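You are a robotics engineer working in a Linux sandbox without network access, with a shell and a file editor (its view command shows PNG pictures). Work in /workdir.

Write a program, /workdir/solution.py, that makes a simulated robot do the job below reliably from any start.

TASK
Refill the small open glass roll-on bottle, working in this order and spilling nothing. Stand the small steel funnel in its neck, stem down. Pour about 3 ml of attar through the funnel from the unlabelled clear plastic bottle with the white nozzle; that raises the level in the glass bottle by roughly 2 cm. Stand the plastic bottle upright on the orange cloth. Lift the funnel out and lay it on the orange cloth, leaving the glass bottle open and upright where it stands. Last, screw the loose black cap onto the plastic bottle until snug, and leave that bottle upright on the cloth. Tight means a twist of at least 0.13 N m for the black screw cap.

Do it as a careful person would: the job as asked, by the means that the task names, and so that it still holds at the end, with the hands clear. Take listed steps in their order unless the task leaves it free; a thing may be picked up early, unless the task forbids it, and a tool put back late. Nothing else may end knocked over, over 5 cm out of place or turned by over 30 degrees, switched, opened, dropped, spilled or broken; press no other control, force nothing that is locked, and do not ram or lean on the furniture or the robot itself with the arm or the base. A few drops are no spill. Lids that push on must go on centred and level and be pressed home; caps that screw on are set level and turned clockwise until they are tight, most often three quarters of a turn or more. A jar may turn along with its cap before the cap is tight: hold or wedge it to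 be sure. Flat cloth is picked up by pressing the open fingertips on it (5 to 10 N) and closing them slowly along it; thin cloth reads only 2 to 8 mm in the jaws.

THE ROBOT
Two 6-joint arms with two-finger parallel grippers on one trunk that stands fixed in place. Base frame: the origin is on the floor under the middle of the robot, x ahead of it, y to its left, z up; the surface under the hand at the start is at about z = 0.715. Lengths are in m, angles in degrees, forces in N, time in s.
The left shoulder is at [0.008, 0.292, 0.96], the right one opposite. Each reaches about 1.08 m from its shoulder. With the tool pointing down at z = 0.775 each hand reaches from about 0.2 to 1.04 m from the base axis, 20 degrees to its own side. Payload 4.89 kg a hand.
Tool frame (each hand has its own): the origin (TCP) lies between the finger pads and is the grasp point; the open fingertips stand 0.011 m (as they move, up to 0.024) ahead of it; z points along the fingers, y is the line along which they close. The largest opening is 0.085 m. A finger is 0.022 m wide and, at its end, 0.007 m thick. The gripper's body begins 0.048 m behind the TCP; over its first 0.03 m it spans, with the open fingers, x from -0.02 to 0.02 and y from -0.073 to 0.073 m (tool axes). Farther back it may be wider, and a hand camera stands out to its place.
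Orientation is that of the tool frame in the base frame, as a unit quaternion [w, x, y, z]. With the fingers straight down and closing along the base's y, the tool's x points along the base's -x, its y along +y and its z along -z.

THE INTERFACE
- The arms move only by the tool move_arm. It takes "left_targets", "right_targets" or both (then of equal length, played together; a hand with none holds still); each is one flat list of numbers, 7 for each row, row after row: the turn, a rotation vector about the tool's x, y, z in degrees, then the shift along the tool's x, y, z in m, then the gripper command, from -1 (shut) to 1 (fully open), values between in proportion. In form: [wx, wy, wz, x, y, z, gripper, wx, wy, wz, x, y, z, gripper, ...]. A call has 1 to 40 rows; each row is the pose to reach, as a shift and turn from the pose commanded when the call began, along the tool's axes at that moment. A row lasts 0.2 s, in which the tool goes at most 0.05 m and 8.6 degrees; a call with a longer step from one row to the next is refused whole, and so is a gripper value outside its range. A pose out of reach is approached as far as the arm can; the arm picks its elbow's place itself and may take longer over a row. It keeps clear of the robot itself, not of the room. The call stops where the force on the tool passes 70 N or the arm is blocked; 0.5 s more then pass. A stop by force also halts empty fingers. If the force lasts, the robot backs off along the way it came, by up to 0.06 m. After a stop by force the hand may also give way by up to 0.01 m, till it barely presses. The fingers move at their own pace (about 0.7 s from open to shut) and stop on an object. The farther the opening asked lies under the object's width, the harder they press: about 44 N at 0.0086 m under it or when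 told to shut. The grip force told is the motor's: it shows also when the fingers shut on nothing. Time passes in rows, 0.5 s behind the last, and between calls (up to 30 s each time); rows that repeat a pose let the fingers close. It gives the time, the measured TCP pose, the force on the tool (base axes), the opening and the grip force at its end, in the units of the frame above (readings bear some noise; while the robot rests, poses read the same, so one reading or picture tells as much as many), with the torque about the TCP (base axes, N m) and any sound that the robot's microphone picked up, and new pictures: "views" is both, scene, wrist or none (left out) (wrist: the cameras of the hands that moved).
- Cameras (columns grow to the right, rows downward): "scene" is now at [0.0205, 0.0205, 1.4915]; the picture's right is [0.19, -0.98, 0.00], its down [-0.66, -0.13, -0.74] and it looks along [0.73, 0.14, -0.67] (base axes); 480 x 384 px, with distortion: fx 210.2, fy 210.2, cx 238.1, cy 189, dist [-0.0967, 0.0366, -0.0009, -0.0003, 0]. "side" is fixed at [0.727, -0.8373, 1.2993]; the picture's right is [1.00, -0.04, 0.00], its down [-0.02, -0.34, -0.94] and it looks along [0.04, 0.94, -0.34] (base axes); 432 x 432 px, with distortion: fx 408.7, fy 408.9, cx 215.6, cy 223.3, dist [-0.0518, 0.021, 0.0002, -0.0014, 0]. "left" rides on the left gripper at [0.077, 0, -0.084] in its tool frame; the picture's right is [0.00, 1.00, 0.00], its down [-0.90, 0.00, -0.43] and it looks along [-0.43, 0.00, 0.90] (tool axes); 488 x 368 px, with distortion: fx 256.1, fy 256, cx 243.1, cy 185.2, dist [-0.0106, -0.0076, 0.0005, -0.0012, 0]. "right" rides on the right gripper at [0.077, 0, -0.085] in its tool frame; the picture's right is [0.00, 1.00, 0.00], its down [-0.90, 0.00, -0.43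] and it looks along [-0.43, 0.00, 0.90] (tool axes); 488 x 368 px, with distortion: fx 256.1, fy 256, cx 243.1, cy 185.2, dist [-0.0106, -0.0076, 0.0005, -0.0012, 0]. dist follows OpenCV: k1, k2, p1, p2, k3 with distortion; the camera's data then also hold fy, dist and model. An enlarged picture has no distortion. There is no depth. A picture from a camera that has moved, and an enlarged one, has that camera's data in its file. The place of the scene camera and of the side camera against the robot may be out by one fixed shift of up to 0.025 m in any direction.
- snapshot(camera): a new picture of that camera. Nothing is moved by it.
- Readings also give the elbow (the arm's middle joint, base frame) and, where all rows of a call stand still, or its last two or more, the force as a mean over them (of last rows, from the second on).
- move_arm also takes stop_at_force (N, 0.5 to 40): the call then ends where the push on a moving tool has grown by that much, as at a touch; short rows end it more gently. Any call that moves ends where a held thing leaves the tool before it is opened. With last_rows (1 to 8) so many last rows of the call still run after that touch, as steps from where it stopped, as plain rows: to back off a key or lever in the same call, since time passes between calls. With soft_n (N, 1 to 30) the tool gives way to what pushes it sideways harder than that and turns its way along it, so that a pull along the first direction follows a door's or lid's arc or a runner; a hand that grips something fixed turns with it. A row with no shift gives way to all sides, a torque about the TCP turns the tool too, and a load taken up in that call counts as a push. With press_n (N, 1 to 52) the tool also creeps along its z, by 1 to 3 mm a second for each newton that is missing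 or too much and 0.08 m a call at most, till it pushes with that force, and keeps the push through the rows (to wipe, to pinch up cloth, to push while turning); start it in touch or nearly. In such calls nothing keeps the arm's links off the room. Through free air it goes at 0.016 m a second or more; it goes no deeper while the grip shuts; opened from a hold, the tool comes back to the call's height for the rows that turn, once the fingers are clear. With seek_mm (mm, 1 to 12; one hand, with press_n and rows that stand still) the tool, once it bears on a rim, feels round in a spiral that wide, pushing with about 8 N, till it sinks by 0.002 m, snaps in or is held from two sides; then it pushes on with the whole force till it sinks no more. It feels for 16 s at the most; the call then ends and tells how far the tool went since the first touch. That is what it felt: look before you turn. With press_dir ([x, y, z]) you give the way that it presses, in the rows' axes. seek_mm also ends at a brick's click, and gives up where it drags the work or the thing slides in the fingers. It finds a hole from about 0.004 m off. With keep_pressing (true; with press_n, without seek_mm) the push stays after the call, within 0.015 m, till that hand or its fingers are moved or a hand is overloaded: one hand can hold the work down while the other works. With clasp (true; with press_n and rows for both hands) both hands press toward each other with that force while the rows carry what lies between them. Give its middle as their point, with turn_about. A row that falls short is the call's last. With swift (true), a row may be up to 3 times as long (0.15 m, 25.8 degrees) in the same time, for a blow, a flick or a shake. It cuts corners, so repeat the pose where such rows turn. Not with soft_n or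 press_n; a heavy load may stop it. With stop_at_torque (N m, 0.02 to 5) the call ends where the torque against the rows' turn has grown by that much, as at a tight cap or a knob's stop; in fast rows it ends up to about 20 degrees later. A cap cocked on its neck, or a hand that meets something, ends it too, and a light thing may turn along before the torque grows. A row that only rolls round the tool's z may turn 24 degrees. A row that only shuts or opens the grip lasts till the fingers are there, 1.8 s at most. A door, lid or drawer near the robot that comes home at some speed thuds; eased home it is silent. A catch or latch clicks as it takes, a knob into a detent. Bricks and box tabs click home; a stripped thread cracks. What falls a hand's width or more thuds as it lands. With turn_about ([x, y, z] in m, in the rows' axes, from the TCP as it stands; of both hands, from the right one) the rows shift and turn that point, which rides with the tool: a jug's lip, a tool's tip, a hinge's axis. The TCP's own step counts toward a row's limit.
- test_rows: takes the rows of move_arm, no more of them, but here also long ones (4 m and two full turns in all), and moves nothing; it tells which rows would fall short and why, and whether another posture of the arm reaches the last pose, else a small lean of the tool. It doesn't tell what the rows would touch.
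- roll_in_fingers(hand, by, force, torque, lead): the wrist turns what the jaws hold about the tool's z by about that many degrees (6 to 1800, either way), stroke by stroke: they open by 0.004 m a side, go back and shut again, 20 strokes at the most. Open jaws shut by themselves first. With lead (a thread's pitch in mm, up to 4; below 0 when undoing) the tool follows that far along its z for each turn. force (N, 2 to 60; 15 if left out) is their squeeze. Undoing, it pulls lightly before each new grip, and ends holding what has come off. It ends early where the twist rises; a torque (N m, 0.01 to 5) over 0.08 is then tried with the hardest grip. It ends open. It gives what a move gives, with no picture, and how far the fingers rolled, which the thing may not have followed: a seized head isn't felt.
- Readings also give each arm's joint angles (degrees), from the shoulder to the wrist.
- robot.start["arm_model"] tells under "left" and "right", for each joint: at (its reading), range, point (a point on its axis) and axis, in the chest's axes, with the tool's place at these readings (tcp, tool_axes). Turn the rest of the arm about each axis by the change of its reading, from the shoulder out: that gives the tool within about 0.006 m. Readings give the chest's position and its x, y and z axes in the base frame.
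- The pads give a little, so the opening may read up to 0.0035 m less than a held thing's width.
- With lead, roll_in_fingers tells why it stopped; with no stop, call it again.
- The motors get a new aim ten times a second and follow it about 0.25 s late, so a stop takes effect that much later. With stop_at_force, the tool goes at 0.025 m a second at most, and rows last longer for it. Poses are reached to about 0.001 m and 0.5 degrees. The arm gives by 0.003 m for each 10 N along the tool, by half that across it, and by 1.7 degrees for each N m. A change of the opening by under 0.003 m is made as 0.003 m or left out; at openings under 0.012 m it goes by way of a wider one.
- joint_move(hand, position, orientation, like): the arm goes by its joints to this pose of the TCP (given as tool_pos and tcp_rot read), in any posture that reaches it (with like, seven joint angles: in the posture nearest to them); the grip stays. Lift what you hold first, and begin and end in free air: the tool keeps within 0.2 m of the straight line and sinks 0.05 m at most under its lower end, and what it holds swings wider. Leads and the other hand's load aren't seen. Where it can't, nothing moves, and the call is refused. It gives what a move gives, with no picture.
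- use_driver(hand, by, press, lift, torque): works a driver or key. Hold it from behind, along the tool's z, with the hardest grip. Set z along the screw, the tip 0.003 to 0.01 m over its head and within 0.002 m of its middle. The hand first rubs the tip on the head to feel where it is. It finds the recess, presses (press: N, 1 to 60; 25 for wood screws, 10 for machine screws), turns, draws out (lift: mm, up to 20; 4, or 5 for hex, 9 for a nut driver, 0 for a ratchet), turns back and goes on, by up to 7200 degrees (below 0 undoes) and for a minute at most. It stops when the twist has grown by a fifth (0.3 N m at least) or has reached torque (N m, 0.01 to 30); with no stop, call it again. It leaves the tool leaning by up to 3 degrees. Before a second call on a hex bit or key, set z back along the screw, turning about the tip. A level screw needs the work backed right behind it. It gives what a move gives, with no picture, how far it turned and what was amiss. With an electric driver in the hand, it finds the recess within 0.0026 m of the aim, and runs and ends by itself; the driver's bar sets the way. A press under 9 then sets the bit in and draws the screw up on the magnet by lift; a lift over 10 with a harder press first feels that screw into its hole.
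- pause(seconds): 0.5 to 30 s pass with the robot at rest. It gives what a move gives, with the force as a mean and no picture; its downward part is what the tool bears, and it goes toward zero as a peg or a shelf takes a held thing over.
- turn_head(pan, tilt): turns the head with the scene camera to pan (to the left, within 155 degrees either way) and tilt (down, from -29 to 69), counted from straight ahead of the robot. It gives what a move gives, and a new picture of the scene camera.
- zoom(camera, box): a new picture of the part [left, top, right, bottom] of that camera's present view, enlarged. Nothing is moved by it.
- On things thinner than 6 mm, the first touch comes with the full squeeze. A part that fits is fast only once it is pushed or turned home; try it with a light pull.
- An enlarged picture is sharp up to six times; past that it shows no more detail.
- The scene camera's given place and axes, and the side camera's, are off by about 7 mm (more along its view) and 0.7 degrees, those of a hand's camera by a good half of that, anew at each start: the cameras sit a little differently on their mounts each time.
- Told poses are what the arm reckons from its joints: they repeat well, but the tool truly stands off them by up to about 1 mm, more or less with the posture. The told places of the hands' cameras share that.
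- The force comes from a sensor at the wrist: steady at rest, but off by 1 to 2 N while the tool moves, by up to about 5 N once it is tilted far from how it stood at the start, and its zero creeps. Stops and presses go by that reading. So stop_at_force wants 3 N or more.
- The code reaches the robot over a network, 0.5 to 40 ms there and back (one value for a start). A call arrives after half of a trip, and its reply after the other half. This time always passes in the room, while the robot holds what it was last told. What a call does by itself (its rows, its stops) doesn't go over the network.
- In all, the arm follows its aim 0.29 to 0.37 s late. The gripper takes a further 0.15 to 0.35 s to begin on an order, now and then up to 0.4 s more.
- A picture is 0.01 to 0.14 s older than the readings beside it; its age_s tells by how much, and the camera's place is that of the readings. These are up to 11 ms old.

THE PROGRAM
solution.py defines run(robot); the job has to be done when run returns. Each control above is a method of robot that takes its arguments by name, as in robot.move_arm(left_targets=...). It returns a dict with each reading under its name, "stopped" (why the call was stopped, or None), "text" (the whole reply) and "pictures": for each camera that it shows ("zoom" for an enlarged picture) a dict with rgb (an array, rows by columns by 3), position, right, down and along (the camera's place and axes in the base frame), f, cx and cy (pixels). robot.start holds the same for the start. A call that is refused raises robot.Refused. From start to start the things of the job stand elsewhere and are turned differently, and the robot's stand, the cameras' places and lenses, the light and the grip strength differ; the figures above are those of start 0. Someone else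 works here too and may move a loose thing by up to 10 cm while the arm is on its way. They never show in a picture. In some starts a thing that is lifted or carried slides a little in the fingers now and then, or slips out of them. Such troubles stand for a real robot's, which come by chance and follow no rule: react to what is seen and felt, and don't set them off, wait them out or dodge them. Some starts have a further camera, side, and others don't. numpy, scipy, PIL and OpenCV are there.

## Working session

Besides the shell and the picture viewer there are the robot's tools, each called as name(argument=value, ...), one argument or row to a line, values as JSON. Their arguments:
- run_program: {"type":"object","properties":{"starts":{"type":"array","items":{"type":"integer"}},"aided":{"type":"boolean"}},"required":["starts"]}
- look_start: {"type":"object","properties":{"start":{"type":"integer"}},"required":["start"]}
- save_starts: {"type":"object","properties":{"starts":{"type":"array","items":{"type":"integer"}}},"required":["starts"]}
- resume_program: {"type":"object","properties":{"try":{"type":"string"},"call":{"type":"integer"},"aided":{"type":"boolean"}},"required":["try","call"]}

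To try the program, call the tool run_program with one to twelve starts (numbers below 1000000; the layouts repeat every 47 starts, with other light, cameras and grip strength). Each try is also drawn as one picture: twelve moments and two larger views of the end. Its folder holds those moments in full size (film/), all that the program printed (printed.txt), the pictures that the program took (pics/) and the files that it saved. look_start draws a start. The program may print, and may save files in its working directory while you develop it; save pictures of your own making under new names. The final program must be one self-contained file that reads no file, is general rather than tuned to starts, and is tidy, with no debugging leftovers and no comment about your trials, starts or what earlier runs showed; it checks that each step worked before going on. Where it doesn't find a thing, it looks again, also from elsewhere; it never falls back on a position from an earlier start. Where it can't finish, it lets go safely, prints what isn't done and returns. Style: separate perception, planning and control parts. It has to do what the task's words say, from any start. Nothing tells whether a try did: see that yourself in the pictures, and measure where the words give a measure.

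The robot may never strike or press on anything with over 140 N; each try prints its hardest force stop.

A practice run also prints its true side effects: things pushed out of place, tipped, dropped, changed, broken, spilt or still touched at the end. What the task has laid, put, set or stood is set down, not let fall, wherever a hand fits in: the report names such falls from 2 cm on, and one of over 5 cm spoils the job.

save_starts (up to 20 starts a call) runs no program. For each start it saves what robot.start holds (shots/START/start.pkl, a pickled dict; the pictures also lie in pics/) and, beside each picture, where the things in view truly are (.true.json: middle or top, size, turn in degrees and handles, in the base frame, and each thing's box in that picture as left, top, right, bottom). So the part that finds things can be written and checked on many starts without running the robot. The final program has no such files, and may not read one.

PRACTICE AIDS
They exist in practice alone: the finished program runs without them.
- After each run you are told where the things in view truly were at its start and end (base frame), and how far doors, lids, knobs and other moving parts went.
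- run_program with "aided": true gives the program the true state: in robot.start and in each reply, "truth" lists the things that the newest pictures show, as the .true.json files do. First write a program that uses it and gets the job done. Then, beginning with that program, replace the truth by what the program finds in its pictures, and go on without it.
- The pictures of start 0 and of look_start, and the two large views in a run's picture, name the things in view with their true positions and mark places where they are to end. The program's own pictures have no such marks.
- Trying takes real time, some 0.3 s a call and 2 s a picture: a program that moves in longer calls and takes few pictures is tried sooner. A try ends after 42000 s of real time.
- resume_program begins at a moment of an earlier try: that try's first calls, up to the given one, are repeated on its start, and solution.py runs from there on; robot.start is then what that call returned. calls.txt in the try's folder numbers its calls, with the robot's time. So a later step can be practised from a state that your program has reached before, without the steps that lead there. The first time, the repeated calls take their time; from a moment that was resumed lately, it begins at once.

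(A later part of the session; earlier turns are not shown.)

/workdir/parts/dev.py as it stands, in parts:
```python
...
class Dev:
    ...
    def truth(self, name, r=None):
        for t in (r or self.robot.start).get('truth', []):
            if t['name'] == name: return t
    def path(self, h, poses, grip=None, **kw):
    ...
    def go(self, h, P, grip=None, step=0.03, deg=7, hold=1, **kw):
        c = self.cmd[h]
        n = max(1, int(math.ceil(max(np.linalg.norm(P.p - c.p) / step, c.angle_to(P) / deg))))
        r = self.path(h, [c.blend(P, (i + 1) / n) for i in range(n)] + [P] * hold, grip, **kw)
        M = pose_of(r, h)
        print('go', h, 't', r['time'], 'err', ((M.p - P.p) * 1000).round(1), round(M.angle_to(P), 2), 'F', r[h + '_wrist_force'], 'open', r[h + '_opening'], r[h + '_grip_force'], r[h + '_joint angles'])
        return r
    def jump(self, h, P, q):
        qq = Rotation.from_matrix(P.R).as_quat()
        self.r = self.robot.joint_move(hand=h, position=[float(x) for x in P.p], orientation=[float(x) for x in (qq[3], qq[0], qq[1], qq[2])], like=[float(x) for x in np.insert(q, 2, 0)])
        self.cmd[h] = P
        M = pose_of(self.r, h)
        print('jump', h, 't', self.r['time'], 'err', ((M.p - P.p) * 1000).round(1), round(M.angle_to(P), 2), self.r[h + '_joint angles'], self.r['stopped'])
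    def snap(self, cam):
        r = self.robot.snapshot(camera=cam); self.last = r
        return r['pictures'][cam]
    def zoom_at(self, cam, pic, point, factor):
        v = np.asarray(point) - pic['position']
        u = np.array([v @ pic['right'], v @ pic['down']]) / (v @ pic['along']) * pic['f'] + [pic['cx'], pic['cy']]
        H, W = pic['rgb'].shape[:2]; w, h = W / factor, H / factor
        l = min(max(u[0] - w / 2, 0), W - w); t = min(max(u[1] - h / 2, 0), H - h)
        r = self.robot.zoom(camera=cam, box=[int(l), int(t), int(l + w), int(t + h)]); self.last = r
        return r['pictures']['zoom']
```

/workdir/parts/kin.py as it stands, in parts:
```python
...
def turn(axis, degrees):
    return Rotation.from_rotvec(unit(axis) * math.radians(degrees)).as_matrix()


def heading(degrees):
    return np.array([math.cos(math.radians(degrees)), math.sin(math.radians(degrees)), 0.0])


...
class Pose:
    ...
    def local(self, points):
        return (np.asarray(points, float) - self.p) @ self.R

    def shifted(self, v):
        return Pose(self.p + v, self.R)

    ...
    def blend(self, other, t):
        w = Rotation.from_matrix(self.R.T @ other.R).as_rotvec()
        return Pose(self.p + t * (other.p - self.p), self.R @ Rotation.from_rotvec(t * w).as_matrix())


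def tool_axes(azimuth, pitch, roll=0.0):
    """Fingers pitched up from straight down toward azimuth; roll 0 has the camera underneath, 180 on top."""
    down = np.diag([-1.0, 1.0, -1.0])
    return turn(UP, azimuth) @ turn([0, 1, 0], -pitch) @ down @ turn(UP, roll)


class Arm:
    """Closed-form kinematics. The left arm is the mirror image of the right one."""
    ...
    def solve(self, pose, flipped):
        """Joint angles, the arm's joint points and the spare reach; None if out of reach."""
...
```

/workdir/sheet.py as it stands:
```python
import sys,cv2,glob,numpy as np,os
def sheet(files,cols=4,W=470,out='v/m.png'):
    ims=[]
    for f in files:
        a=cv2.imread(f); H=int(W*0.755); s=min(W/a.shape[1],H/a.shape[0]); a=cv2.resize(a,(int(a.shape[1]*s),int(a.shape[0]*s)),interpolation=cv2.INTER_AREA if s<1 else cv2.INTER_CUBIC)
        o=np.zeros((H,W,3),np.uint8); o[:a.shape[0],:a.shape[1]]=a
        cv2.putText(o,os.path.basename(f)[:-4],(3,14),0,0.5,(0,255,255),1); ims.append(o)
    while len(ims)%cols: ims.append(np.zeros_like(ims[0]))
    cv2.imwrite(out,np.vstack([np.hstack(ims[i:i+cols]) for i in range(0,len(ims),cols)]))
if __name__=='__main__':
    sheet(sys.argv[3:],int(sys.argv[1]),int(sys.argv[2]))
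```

View /workdir/v/m.png

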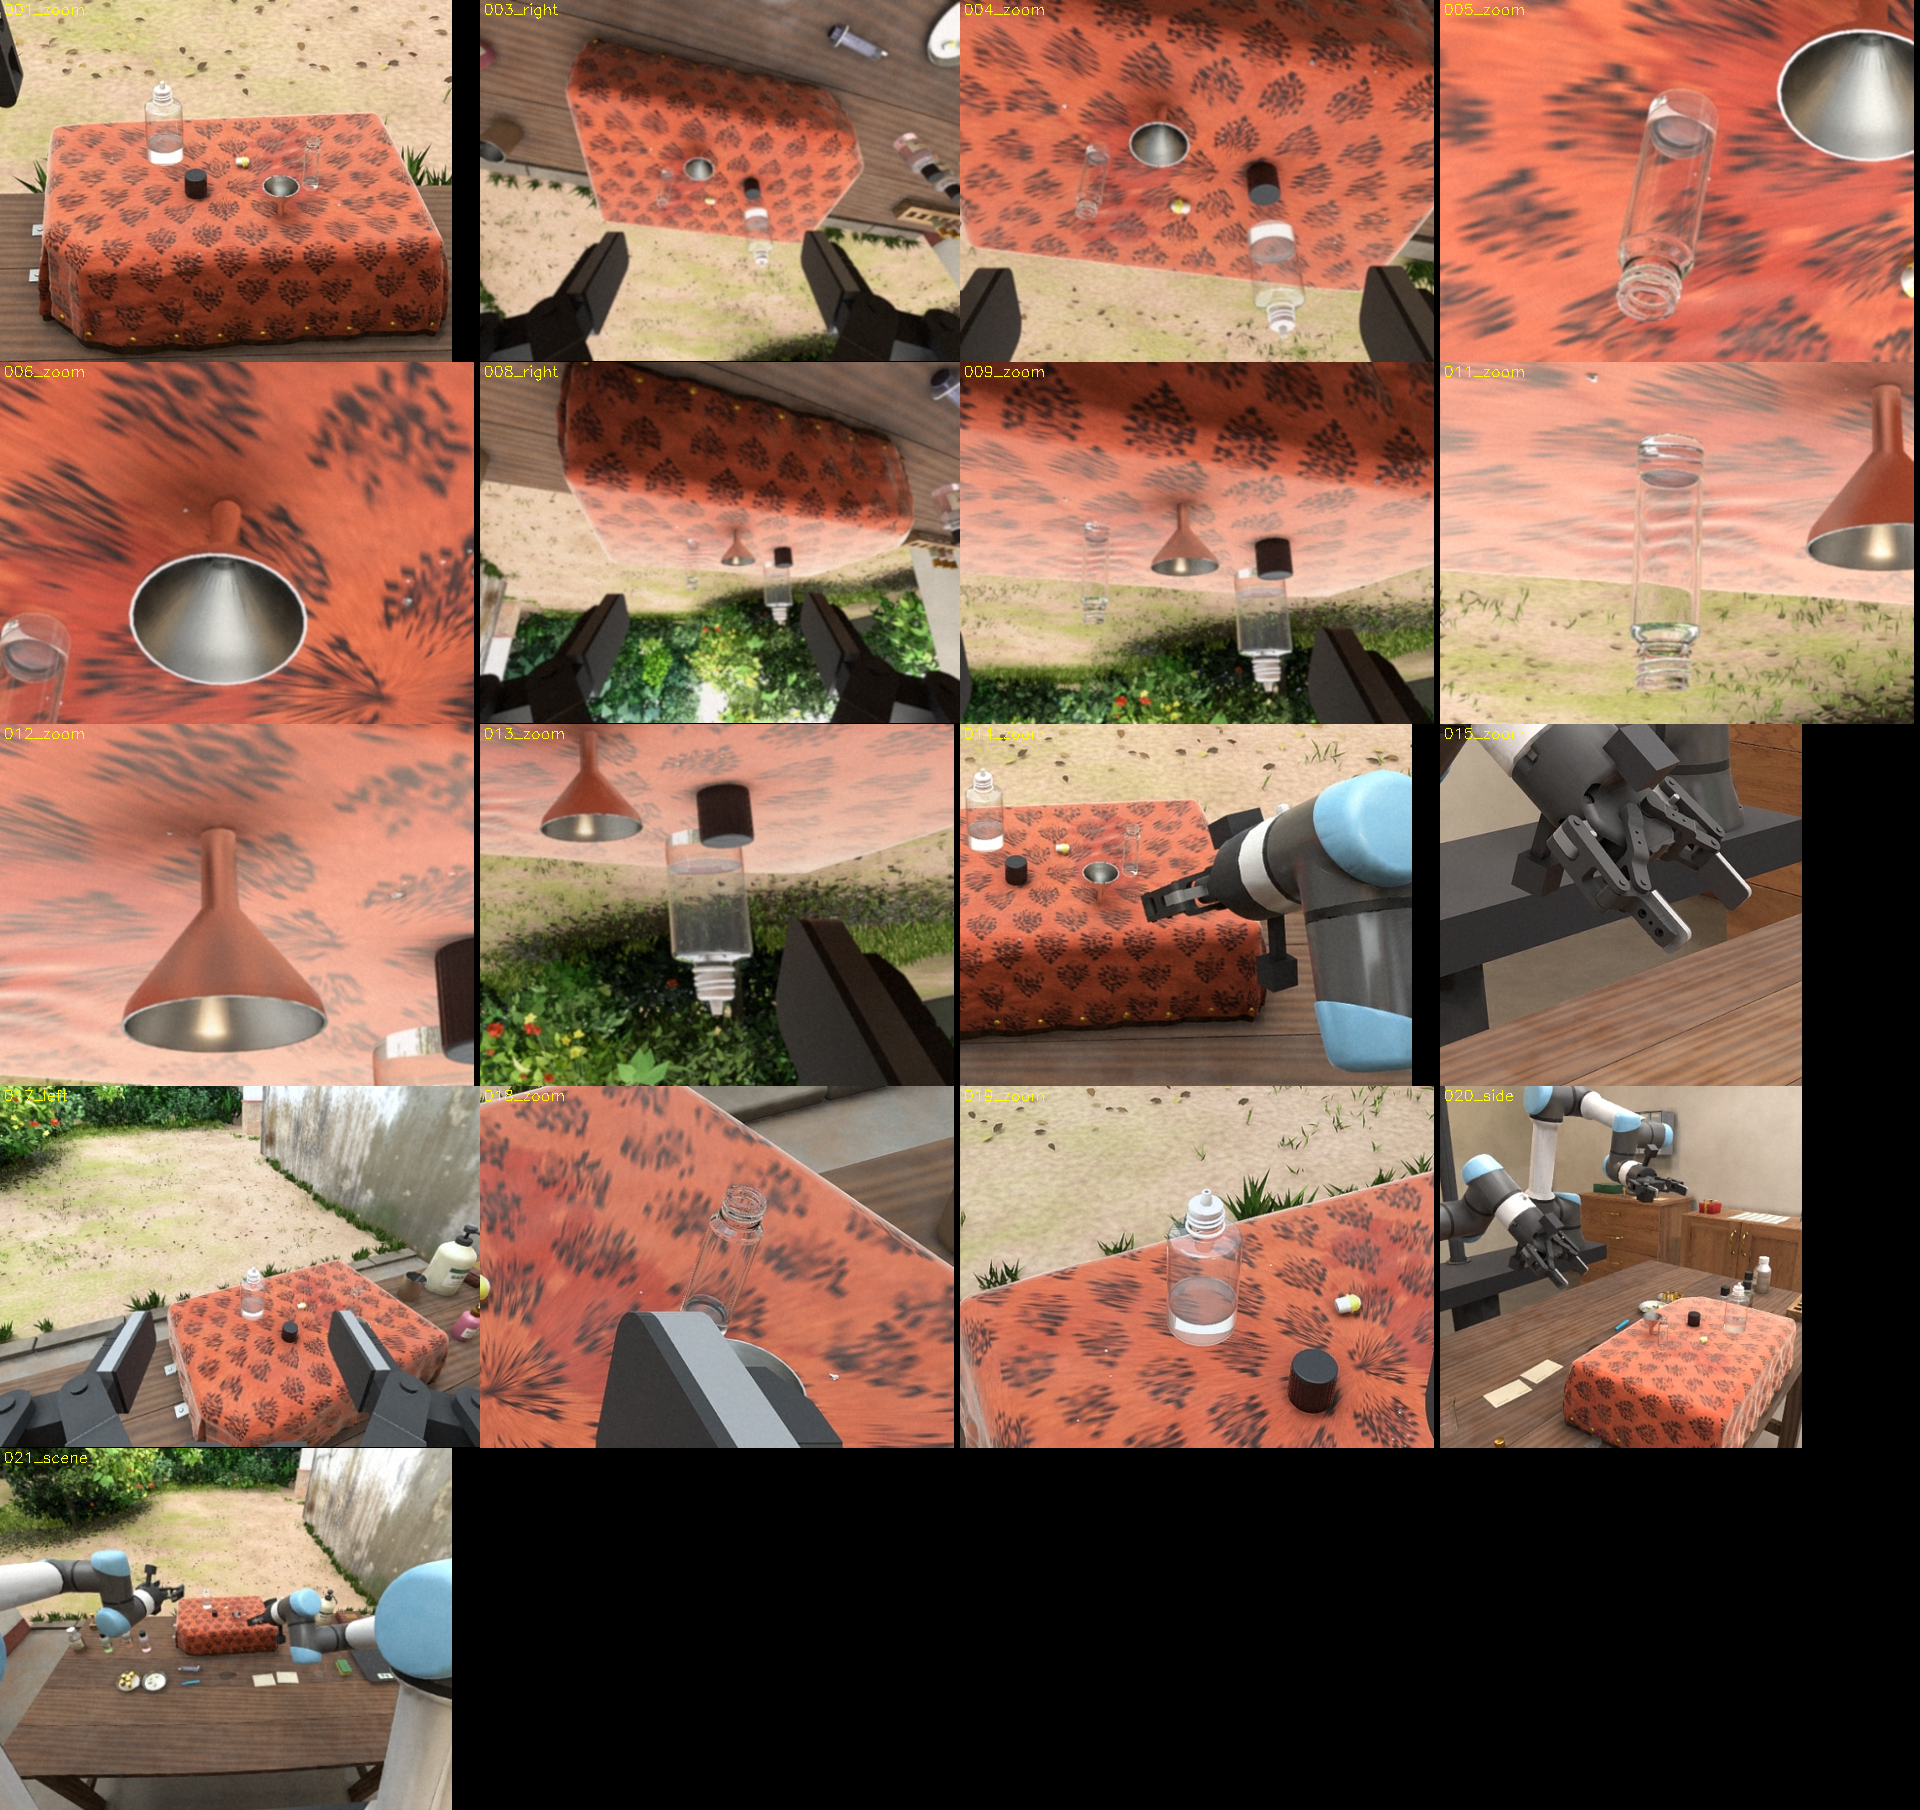

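```bash
cd /workdir; cat > rect.py <<'E'
import json,cv2,numpy as np,sys
def load(f):
    d=json.load(open(f[:-4]+'.json')); d={k:(np.array(v) if isinstance(v,list) else v) for k,v in d.items()}
    d['rgb']=cv2.imread(f)[...,::-1].copy(); return d
def proj(p,X):
    v=X-p['position']; z=v@p['along']; x=v@p['right']/z; y=v@p['down']/z
    if 'dist' in p:
        k1,k2,p1,p2,k3=p['dist']; r=x*x+y*y; g=1+k1*r+k2*r*r
        x,y=x*g+2*p1*x*y+p2*(r+2*x*x),y*g+p1*(r+2*y*y)+2*p2*x*y
    return np.stack([x*p['f']+p['cx'],y*p.get('fy',p['f'])+p['cy']],-1)
def rect(p,foot,w=30,h0=-10,h1=70,s=10,grid=True):
    foot=np.array(foot,float); d=foot-p['position']; d[2]=0; d/=np.linalg.norm(d); u=np.array([d[1],-d[0],0])
    xs=np.arange(-w*s,w*s)/s/1000; zs=np.arange(h1*s,h0*s,-1)/s/1000
    X=foot+xs[None,:,None]*u+zs[:,None,None]*np.array([0,0,1.])
    m=proj(p,X).astype(np.float32); o=cv2.remap(p['rgb'],m[...,0],m[...,1],cv2.INTER_CUBIC)[...,::-1].copy()
    if grid:
        for z in range(h0,h1,5):
            y=int((h1-z)*s); cv2.line(o,(0,y),(12,y),(255,0,0),1); cv2.putText(o,str(z),(14,y+4),0,0.4,(255,0,0),1)
            for x in range(-w,w,5): cv2.circle(o,(int((x+w)*s),y),1,(255,0,0) if x else (0,128,0),-1)
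    return o
E
python3 - <<'E'
from rect import *
R='runs/005_start3/pics/'
a=rect(load(R+'011_zoom.png'),[0.901,-0.127,0.845],w=20,h0=-10,h1=115,s=9)
b=rect(load(R+'012_zoom.png'),[0.848,-0.087,0.845],w=30,h0=-10,h1=115,s=9)
c=rect(load(R+'013_zoom.png'),[0.969,0.043,0.845],w=35,h0=-10,h1=115,s=9)
cv2.imwrite('v/m.png',np.hstack([a,b,c]))
print(load(R+'012_zoom.png')['position'])
E
```

```text
[ 0.5989 -0.2053  0.9654]
```

View /workdir/v/m.png

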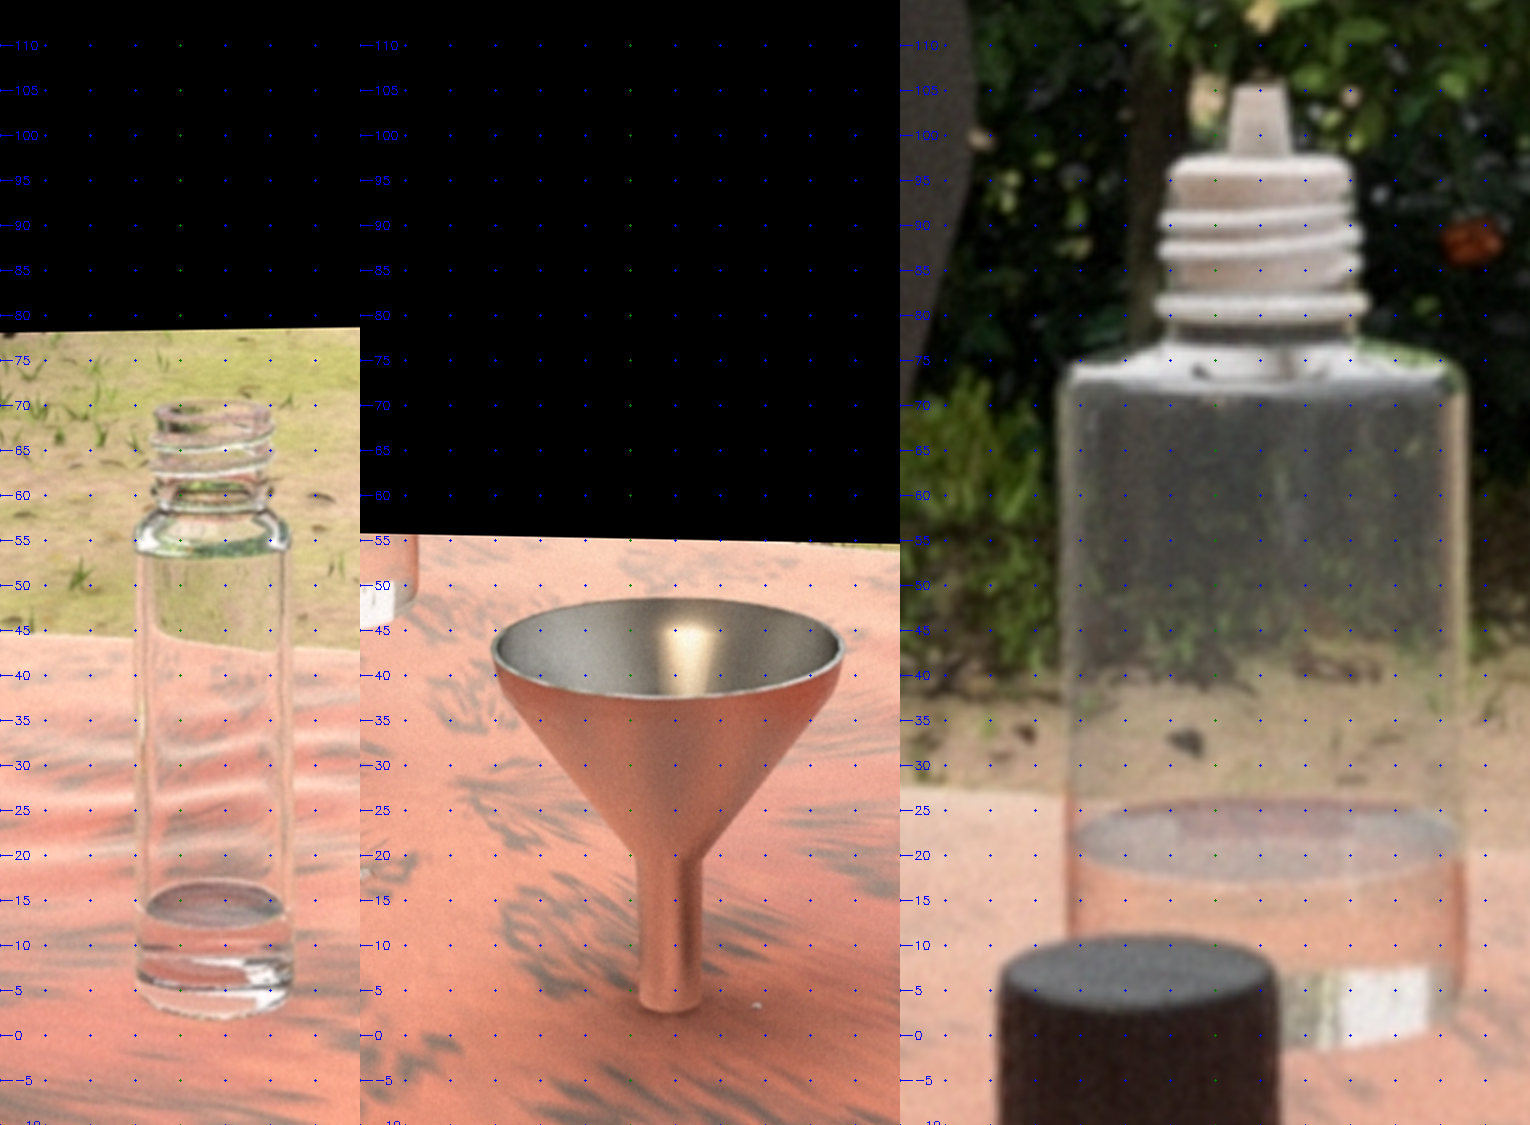

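```bash
cd /workdir
cat > e2.py <<'E'
def run(robot):
    d = Dev(robot); A = {h: Arm(robot.start, h) for h in ('left', 'right')}
    P = Pose([0.6, -0.2, 1.0], tool_axes(0, 0, 0))
    d.go('right', P, grip=1)
    L = Pose([0.6, 0.22, 1.05], tool_axes(-90, 64.5, 0))
    r = A['left'].solve(L, False); print(r[0])
    d.go('left', L)
    for yaw, g in ((0, 1), (90, 1), (90, -0.1), (90, -1), (-90, -0.35)):
        d.go('right', Pose(P.p, tool_axes(yaw, 0, 0)), grip=g, hold=5)
        p = d.snap('left')
        d.zoom_at('left', p, P.p + [0, 0, 0.1], 2)
        d.zoom_at('left', p, P.p + [0, 0, 0.03], 4)
        d.snap('right')
E
cat parts/kin.py parts/dev.py e2.py > solution.py
```

```text
(no output)
```

run_program(
  starts=[7],
)

```text
start 7: the program ran to its end; ended at 25 s after 27 calls; force stops 0; side effects: none; picture: runs/006_start7/film.png
truly, at the start (base frame, m): small steel funnel middle [0.927, -0.054, 0.865], turned -47.0 degrees; roll-on bottle middle [0.805, 0.044, 0.878], turned -84.0 degrees; cloth-covered stand middle [0.871, 0.013, 0.78], turned -90.0 degrees; plain plastic bottle middle [0.911, 0.144, 0.891], turned -1.0 degrees; orange cloth top [0.875, 0.005, 0.845], turned -90.0 degrees
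truly, at the end (base frame, m): small steel funnel middle [0.927, -0.054, 0.865], turned -47.0 degrees; roll-on bottle middle [0.805, 0.044, 0.878], turned -84.0 degrees; cloth-covered stand middle [0.871, 0.013, 0.78], turned -90.0 degrees; plain plastic bottle middle [0.911, 0.144, 0.891], turned -1.0 degrees; orange cloth top [0.875, 0.005, 0.845], turned -90.0 degrees; tester card middle [0.58, -0.24, 0.715], turned -95.0 degrees; tester card middle [0.57, -0.14, 0.715], turned -86.0 degrees; small glass beaker middle [0.59, -0.38, 0.744], turned -90.0 degrees; atomiser button middle [0.79, -0.39, 0.813], slid to -0.0 (shut 0.0, open 0.006); syringe middle [0.635, 0.172, 0.724], turned -96.0 degrees; black screw cap middle [0.77, 0.38, 0.808], turned -87.0 degrees; syringe plunger middle [0.634, 0.154, 0.724], slid to -0.0 (shut 0.0, open 0.058); felt pen middle [0.564, 0.161, 0.719], turned 8.0 degrees; white nozzle middle [0.911, 0.144, 0.937], turned -1.0 degrees; steel plug dish middle [0.575, 0.305, 0.723], turned -90.0 degrees; black screw cap middle [0.843, 0.057, 0.858], turned -90.0 degrees
truly, parts that move: atomiser button slides from 0 (shut) to 6 (open) mm: -0 at the start, -0 to -0 on the way, -0 at the end; syringe plunger slides from 0 (shut) to 58 (open) mm: -0 at the start, -0 to -0 on the way, -0 at the end
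go right t 2.7 err [ 0.3  0.3 -0.6] 0.0 F [-0.6, -0.3, 0.0] open 0.0853 0.1 [8.9, 13.5, 0.0, 96.2, 109.6, 90.0, 8.9]
[ -16.33652123   11.4978088   104.43982382   85.40924722   29.98635175
 -124.24890351]
go left t 6.7 err [0.1 0.3 0.2] 0.19 F [1.2, 0.5, -2.4] open 0.0853 0.0 [-16.4, 11.6, 0.0, 104.4, 85.2, 29.9, -124.5]
go right t 8.6 err [ 0.3  0.4 -0.4] 0.0 F [-0.4, 0.4, -0.1] open 0.0853 0.1 [8.9, 13.4, 0.0, 96.2, 109.6, 90.0, 8.9]
go right t 12.9 err [ 0.4  0.5 -0.1] 0.2 F [0.0, 0.4, -0.2] open 0.0853 0.0 [8.9, 13.5, 0.0, 96.1, 109.4, 89.9, -81.2]
go right t 15.4 err [ 0.4  0.5 -0.1] 0.2 F [0.1, 0.2, -0.3] open 0.0382 0.1 [8.9, 13.5, 0.0, 96.1, 109.4, 89.9, -81.2]
go right t 17.9 err [ 0.4  0.5 -0.1] 0.2 F [-0.1, 0.3, -0.4] open 0.0 28.0 [8.9, 13.5, 0.0, 96.1, 109.4, 89.9, -81.2]
go right t 24.8 err [ 0.2 -0.2  0.2] 0.3 F [-0.5, 0.1, -0.1] open 0.0281 0.1 [8.9, 13.4, 0.0, 96.1, 109.4, 90.2, 98.7]
```

```bash
cd /workdir; ls runs/006_start7/pics/*.png | tr '\n' ' '; python3 - <<'E'
from rect import *
import glob
R='runs/006_start7/pics/'
z=sorted(glob.glob(R+'*zoom.png'))
def r2(f,w,h0,h1,s):
    o=rect(load(f),[0.6,-0.2,1.0],w=w,h0=h0,h1=h1,s=s,grid=False)
    for zz in range(h0,h1,20):
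        y=int((h1-zz)*s); cv2.putText(o,str(zz),(2,y+4),0,0.4,(0,255,255),1)
        for x in range(-w,w,20): cv2.circle(o,(int((x+w)*s),y),1,(0,255,255) if x else (0,255,0),-1)
    return o
a=np.hstack([r2(z[i],120,-40,240,2.5) for i in (0,2,8)])
b=np.hstack([r2(z[i],80,-40,80,3.75) for i in (3,5,7)])
cv2.imwrite('v/m.png',np.vstack([a,b]))
E
```

```text
runs/006_start7/pics/000_left.png runs/006_start7/pics/000_right.png runs/006_start7/pics/000_scene.png runs/006_start7/pics/000_side.png runs/006_start7/pics/005_left.png runs/006_start7/pics/006_zoom.png runs/006_start7/pics/007_zoom.png runs/006_start7/pics/008_right.png runs/006_start7/pics/011_left.png runs/006_start7/pics/012_zoom.png runs/006_start7/pics/013_zoom.png runs/006_start7/pics/014_right.png runs/006_start7/pics/016_left.png runs/006_start7/pics/017_zoom.png runs/006_start7/pics/018_zoom.png runs/006_start7/pics/019_right.png runs/006_start7/pics/022_left.png runs/006_start7/pics/023_zoom.png runs/006_start7/pics/024_zoom.png runs/006_start7/pics/025_right.png runs/006_start7/pics/028_left.png runs/006_start7/pics/029_zoom.png runs/006_start7/pics/030_zoom.png runs/006_start7/pics/031_right.png 
```

View /workdir/v/m.png

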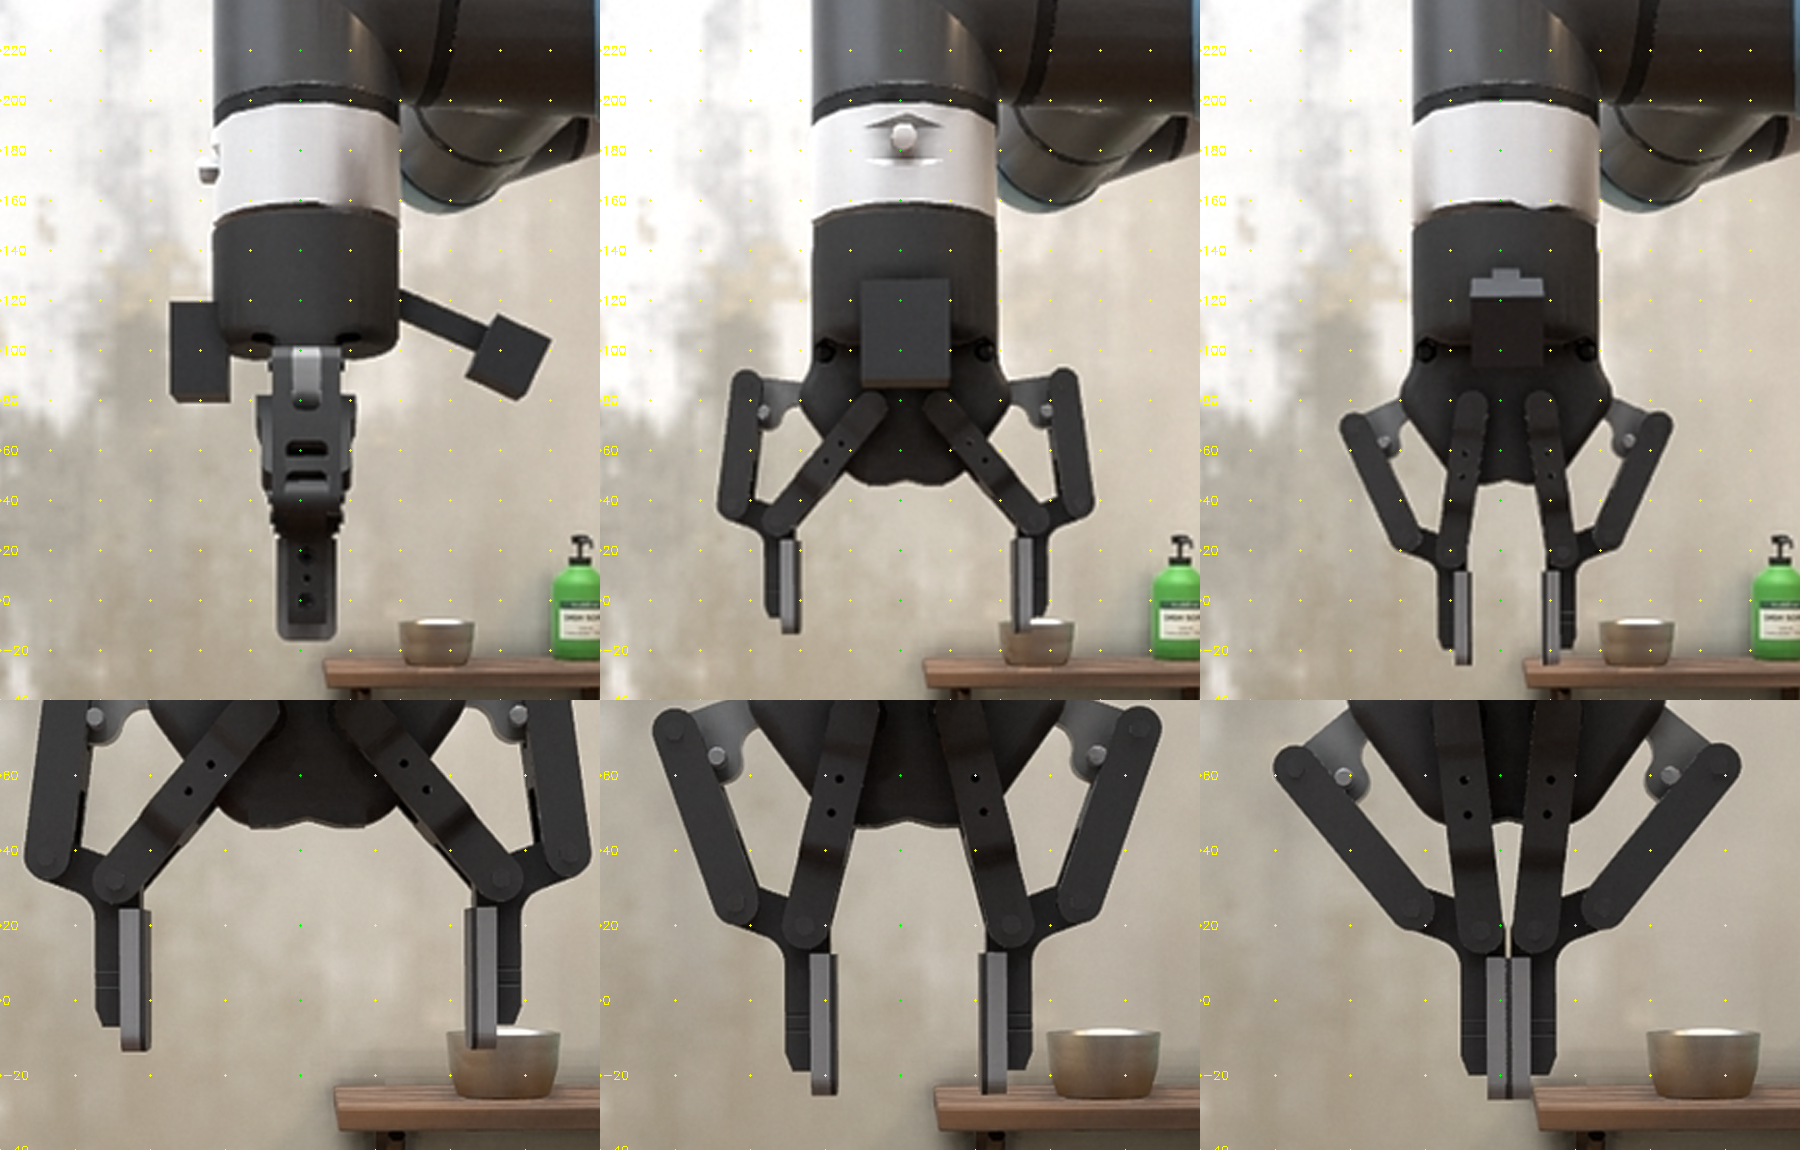

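```bash
cd /workdir
cat > e3.py <<'E'
def gcmd(w): return w / 0.0425 - 1
def run(robot):
    d = Dev(robot); A = {h: Arm(robot.start, h) for h in ('left', 'right')}
    g = np.array(d.truth('roll-on bottle')['centre']); f = np.array(d.truth('small steel funnel')['centre']); b = np.array(d.truth('plain plastic bottle')['centre'])
    g[2] = f[2] = b[2] = 0.845
    R = tool_axes(15, 45, 0)
    G = Pose(f + [0, 0, 0.039] - R[:, 2] * 0.008, R)
    L = Pose(g + [-0.12, 0.17, 0.13], tool_axes(-50, 45, 0))
    d.go('left', L, grip=1)
    d.go('right', G.shifted([-0.03, 0, 0.1]), grip=gcmd(0.06))
    d.go('right', G, step=0.015)
    pl = d.snap('left'); pr = d.snap('right')
    d.zoom_at('right', pr, f + [0, 0, 0.02], 3)
    d.go('right', G, grip=gcmd(0.034), hold=5)
    d.zoom_at('right', pr, f + [0, 0, 0.02], 3)
    d.go('right', G.shifted([0, 0, 0.1]), step=0.015)
    pr = d.snap('right'); print(d.truth('small steel funnel', d.last))
    d.zoom_at('right', pr, f + [0, 0, 0.12], 3)
    I = G.shifted(g - f + [0, 0, 0.066])
    d.go('right', I.shifted([0, 0, 0.03]))
    d.go('right', I.shifted([0, 0, 0.004]), step=0.01)
    pr = d.snap('right'); print(d.truth('small steel funnel', d.last))
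    d.zoom_at('right', pr, g + [0, 0, 0.07], 4)
    d.zoom_at('left', pl, g + [0, 0, 0.07], 6)
    d.go('right', I.shifted([0, 0, -0.016]), step=0.004, stop_at_force=3)
    pr = d.snap('right'); print(d.truth('small steel funnel', d.last), d.truth('roll-on bottle', d.last))
    d.zoom_at('right', pr, g + [0, 0, 0.07], 4)
    d.zoom_at('left', pl, g + [0, 0, 0.07], 6)
    d.go('right', d.cmd['right'], grip=gcmd(0.06), hold=4)
    d.zoom_at('left', pl, g + [0, 0, 0.07], 6); print(d.truth('small steel funnel', d.last), d.truth('roll-on bottle', d.last))
    d.go('right', d.cmd['right'].shifted(-R[:, 2] * 0.06), step=0.015)
    W = Pose(g + [-0.06, -0.12, 0.1], tool_axes(60, 40, 0))
    print(A['right'].solve(W, False))
    d.go('right', W, grip=1)
    pr = d.snap('right')
    d.zoom_at('right', pr, g + [0, 0, 0.05], 3)
    # bottle
    RB = tool_axes(-15, 80, 180)
    B = Pose(b + [0, 0, 0.042] - RB[:, 2] * 0.005, RB)
    pre = B.shifted(-RB[:, 2] * 0.08 + [0, 0, 0.15])
    d.go('left', d.cmd['left'].shifted([0, 0.05, 0.15]))
    d.jump('left', pre, A['left'].solve(pre, True)[0])
    d.go('left', B.shifted(-RB[:, 2] * 0.08))
    d.go('left', B, step=0.015)
    d.snap('left')
    d.go('left', B, grip=gcmd(0.040), hold=5)
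    d.go('left', B.shifted([0, 0, 0.05]), step=0.015)
    d.snap('left'); print(d.truth('plain plastic bottle', d.last))
    tip = B.local(b + [0, 0, 0.103])
    def pour(a, above):
        Q = turn(heading(-15), a) @ RB
        return Pose(g + [0, 0, 0.088 + above] - Q @ tip, Q)
    d.path('left', [d.cmd['left'].blend(pour(60, 0.06), t) for t in np.linspace(0.1, 1, 10)])
    d.path('left', [pour(60 + 25 * t, 0.06 - 0.045 * t) for t in np.linspace(0.1, 1, 10)])
    d.snap('left'); d.snap('side')
    for a in range(88, 112, 2):
        r = d.go('left', pour(a, 0.012), hold=1)
        d.zoom_at('right', pr, g + [0, 0, 0.055], 2.5)
E
cat parts/kin.py parts/dev.py e3.py > solution.py
```

```text
(no output)
```

run_program(
  starts=[7],
  aided=true,
)

```text
start 7: the program ran to its end; ended at 58 s after 62 calls; force stops 0; side effects: musk bottle tipped; musk bottle is still touched; picture: runs/007_start7/film.png
truly, at the start (base frame, m): small steel funnel middle [0.927, -0.054, 0.865], turned -47.0 degrees; roll-on bottle middle [0.805, 0.044, 0.878], turned -84.0 degrees; cloth-covered stand middle [0.871, 0.013, 0.78], turned -90.0 degrees; plain plastic bottle middle [0.911, 0.144, 0.891], turned -1.0 degrees; orange cloth top [0.875, 0.005, 0.845], turned -90.0 degrees
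truly, at the end (base frame, m): small steel funnel middle [0.805, 0.044, 0.914], turned -48.0 degrees; roll-on bottle middle [0.805, 0.044, 0.878], turned -84.0 degrees; cloth-covered stand middle [0.871, 0.013, 0.78], turned -90.0 degrees; plain plastic bottle middle [0.819, 0.096, 0.964], turned -20.0 degrees; orange cloth top [0.875, 0.005, 0.845], turned -90.0 degrees; white nozzle middle [0.808, 0.054, 0.948], turned -20.0 degrees; black screw cap middle [0.843, 0.057, 0.858], turned -90.0 degrees; roller plug middle [0.895, -0.001, 0.851], turned 136.0 degrees; tester card middle [0.57, -0.14, 0.715], turned -86.0 degrees; syringe plunger middle [0.634, 0.154, 0.724], slid to -0.0 (shut 0.0, open 0.058); syringe middle [0.635, 0.172, 0.724], turned -96.0 degrees; black screw cap middle [0.77, 0.38, 0.808], turned -87.0 degrees; tester card middle [0.58, -0.24, 0.715], turned -95.0 degrees; atomiser button middle [0.79, -0.39, 0.813], slid to -0.0 (shut 0.0, open 0.006); felt pen middle [0.564, 0.161, 0.719], turned 8.0 degrees; attar stock bottle middle [0.77, 0.38, 0.761], turned -87.0 degrees
truly, parts that move: syringe plunger slides from 0 (shut) to 58 (open) mm: -0 at the start, -0 to -0 on the way, -0 at the end; atomiser button slides from 0 (shut) to 6 (open) mm: -0 at the start, -0 to -0 on the way, -0 at the end
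       [ 0.66721146, -0.2107337 ,  1.13040954]]), np.float64(0.2639143144004874))
go right t 25.8 err [ 0.6 -0.7  0.8] 0.45 F [-1.4, 0.6, 1.5] open 0.0853 0.1 [6.8, 32.0, 0.0, 95.0, 154.1, 58.9, -45.5]
go left t 27.9 err [-0.2  0.3  0.8] 0.16 F [0.5, -0.2, -2.0] open 0.0853 0.0 [-12.3, 5.0, 0.0, 104.2, 134.1, 51.2, -53.4]
jump left t 31.3 err [-0.  -0.2  0. ] 0.18 [6.1, 29.3, 0.0, 81.4, 10.6, -81.1, -1.5] None
go left t 33.3 err [-0.4 -0.4  0.1] 0.12 F [0.0, -0.1, -1.4] open 0.0853 0.1 [6.1, 39.4, 0.0, 89.5, 28.7, -81.2, -1.6]
go left t 35.4 err [-0.3  0.2  0.4] 0.02 F [0.5, -0.4, -1.5] open 0.0853 0.1 [7.2, 49.4, 0.0, 72.6, 21.9, -82.2, -1.4]
go left t 38.0 err [-0.3  0.4  0.3] 0.02 F [0.6, -0.3, -1.2] open 0.0436 9.7 [7.2, 49.4, 0.0, 72.7, 21.9, -82.2, -1.4]
go left t 39.7 err [0.1 0.3 0.3] 0.02 F [0.4, 0.3, -2.4] open 0.0436 10.3 [7.2, 45.9, 0.0, 70.9, 16.7, -82.2, -1.4]
{'name': 'plain plastic bottle', 'centre': [0.911, 0.144, 0.941], 'size': [0.046, 0.046, 0.092], 'yaw': -1.0, 'tilt': 0, 'foot_top_z': [0.895, 0.986]}
go left t 46.1 err [-0.5 -0.4 -0. ] 0.06 F [0.1, 0.3, -1.3] open 0.0436 10.1 [16.9, 39.6, 0.0, 88.7, 38.0, -101.8, -87.9]
go left t 47.2 err [-0.2 -0.4  0.2] 0.35 F [0.7, -0.6, -1.7] open 0.0436 10.6 [16.9, 39.4, 0.0, 88.6, 37.8, -101.9, -89.9]
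go left t 48.2 err [-0.4 -0.1  0.2] 0.19 F [0.1, 0.8, -1.7] open 0.0436 10.0 [16.9, 39.4, 0.0, 88.9, 38.6, -101.8, -92.2]
go left t 49.3 err [-0.3 -0.4 -0.3] 0.21 F [0.5, 0.4, -2.1] open 0.0436 10.1 [16.9, 39.3, 0.0, 89.0, 39.1, -101.8, -94.0]
go left t 50.4 err [-0.1 -0.1 -0.6] 0.27 F [-0.1, -0.1, -0.9] open 0.0436 9.9 [16.8, 39.1, 0.0, 89.0, 38.9, -101.8, -96.1]
go left t 51.5 err [-0.3  0.2 -0.1] 0.17 F [1.0, 0.4, -1.5] open 0.0436 10.6 [16.8, 39.0, 0.0, 89.2, 39.7, -101.7, -98.3]
go left t 52.5 err [-0.2  0.4 -0.1] 0.1 F [1.1, 0.2, -1.2] open 0.0436 10.7 [16.8, 38.9, 0.0, 89.4, 40.2, -101.7, -100.2]
go left t 53.6 err [-0.3 -0.2 -0.3] 0.19 F [-0.3, 0.8, -1.9] open 0.0436 9.9 [16.9, 38.8, 0.0, 89.3, 39.9, -101.7, -102.2]
go left t 54.6 err [0.1 0.1 0.1] 0.07 F [0.3, 0.7, -1.8] open 0.0436 10.5 [16.9, 38.7, 0.0, 89.5, 40.7, -101.6, -104.4]
go left t 55.7 err [-0.   0.7 -0.5] 0.07 F [0.7, 1.1, -1.6] open 0.0436 9.8 [16.8, 38.6, 0.0, 89.7, 41.1, -101.4, -106.3]
go left t 56.8 err [-0.1  0.5 -0.5] 0.2 F [1.0, 0.0, -1.8] open 0.0436 10.7 [16.9, 38.6, 0.0, 89.8, 41.7, -101.4, -108.4]
go left t 57.9 err [0.  0.2 0. ] 0.18 F [1.3, 0.0, -1.6] open 0.0436 9.9 [16.9, 38.4, 0.0, 89.7, 41.4, -101.3, -110.5]
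```

```bash
cd /workdir; R=runs/007_start7; head -22 $R/printed.txt | cut -c1-200; python3 sheet.py 5 380 $(ls $R/pics/*.png | grep -v /000_)
```

```text
go left t 2.9 err [-0.1 -0.   0. ] 0.16 F [0.7, -0.2, -1.8] open 0.0853 0.0 [-6.7, 17.6, 0.0, 115.4, 161.8, 53.7, -47.1]
go right t 7.1 err [ 0.4 -0.  -0.2] 0.29 F [-2.5, -1.2, 0.5] open 0.0605 0.0 [15.2, 45.4, 0.0, 70.2, 160.7, 89.9, 0.0]
go right t 9.4 err [ 0.5  0.3 -0.4] 0.29 F [-2.1, -1.2, 0.3] open 0.0605 0.1 [14.6, 56.0, 0.0, 66.2, 167.3, 89.5, -0.4]
go right t 11.9 err [ 0.2 -0.5 -0.2] 0.29 F [-2.2, -1.3, 0.6] open 0.0403 21.9 [14.5, 55.9, 0.0, 66.4, 167.4, 89.5, -0.4]
go right t 14.1 err [ 0.7  0.1 -0.3] 0.29 F [-2.5, -0.7, -0.3] open 0.0403 21.4 [14.6, 49.1, 0.0, 63.2, 157.5, 89.5, -0.4]
{'name': 'small steel funnel', 'centre': [0.928, -0.055, 0.965], 'size': [0.041, 0.039, 0.04], 'yaw': -48.0, 'tilt': 1, 'foot_top_z': [0.945, 0.985]}
go right t 16.2 err [-0.1 -0.2 -0.4] 0.29 F [-1.9, -0.7, 0.0] open 0.0403 21.2 [25.1, 41.8, 0.0, 77.4, 164.0, 97.0, 7.1]
go right t 17.7 err [-0.  -0.1  0.1] 0.29 F [-2.5, -0.8, 0.3] open 0.0403 21.4 [25.1, 43.6, 0.0, 78.4, 166.8, 97.0, 7.1]
{'name': 'small steel funnel', 'centre': [0.805, 0.043, 0.935], 'size': [0.041, 0.039, 0.04], 'yaw': -48.0, 'tilt': 1, 'foot_top_z': [0.915, 0.955]}
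go right t 19.8 err [-0.  -0.1 -0.1] 0.29 F [-2.3, -0.7, 0.8] open 0.0403 21.2 [25.1, 45.2, 0.0, 79.0, 168.9, 97.0, 7.1]
{'name': 'small steel funnel', 'centre': [0.805, 0.043, 0.915], 'size': [0.041, 0.039, 0.04], 'yaw': -48.0, 'tilt': 1, 'foot_top_z': [0.895, 0.935]} {'name': 'roll-on bottle', 'centre': [0.805, 0.044,
go right t 21.9 err [-0.  -0.1 -0.1] 0.29 F [-1.8, -0.8, 0.4] open 0.0605 0.0 [25.1, 45.1, 0.0, 79.0, 168.9, 97.0, 7.1]
{'name': 'small steel funnel', 'centre': [0.805, 0.044, 0.914], 'size': [0.041, 0.039, 0.04], 'yaw': -48.0, 'tilt': 0, 'foot_top_z': [0.894, 0.934]} {'name': 'roll-on bottle', 'centre': [0.805, 0.044,
go right t 23.5 err [-0.1 -0.4  0. ] 0.29 F [-2.2, -0.8, 0.2] open 0.0605 0.0 [25.8, 37.4, 0.0, 86.0, 168.0, 97.4, 7.6]
(array([  6.9842207 ,  31.98106855,  94.8857529 , 153.65138304,
        59.1054569 , -45.48734826]), array([[ 0.28352962, -0.39272875,  1.3205002 ],
       [ 0.59482483, -0.35459353,  1.08530972],
       [ 0.57853213, -0.22159736,  1.08530972],
       [ 0.66721146, -0.2107337 ,  1.13040954]]), np.float64(0.2639143144004874))
go right t 25.8 err [ 0.6 -0.7  0.8] 0.45 F [-1.4, 0.6, 1.5] open 0.0853 0.1 [6.8, 32.0, 0.0, 95.0, 154.1, 58.9, -45.5]
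go left t 27.9 err [-0.2  0.3  0.8] 0.16 F [0.5, -0.2, -2.0] open 0.0853 0.0 [-12.3, 5.0, 0.0, 104.2, 134.1, 51.2, -53.4]
jump left t 31.3 err [-0.  -0.2  0. ] 0.18 [6.1, 29.3, 0.0, 81.4, 10.6, -81.1, -1.5] None
```

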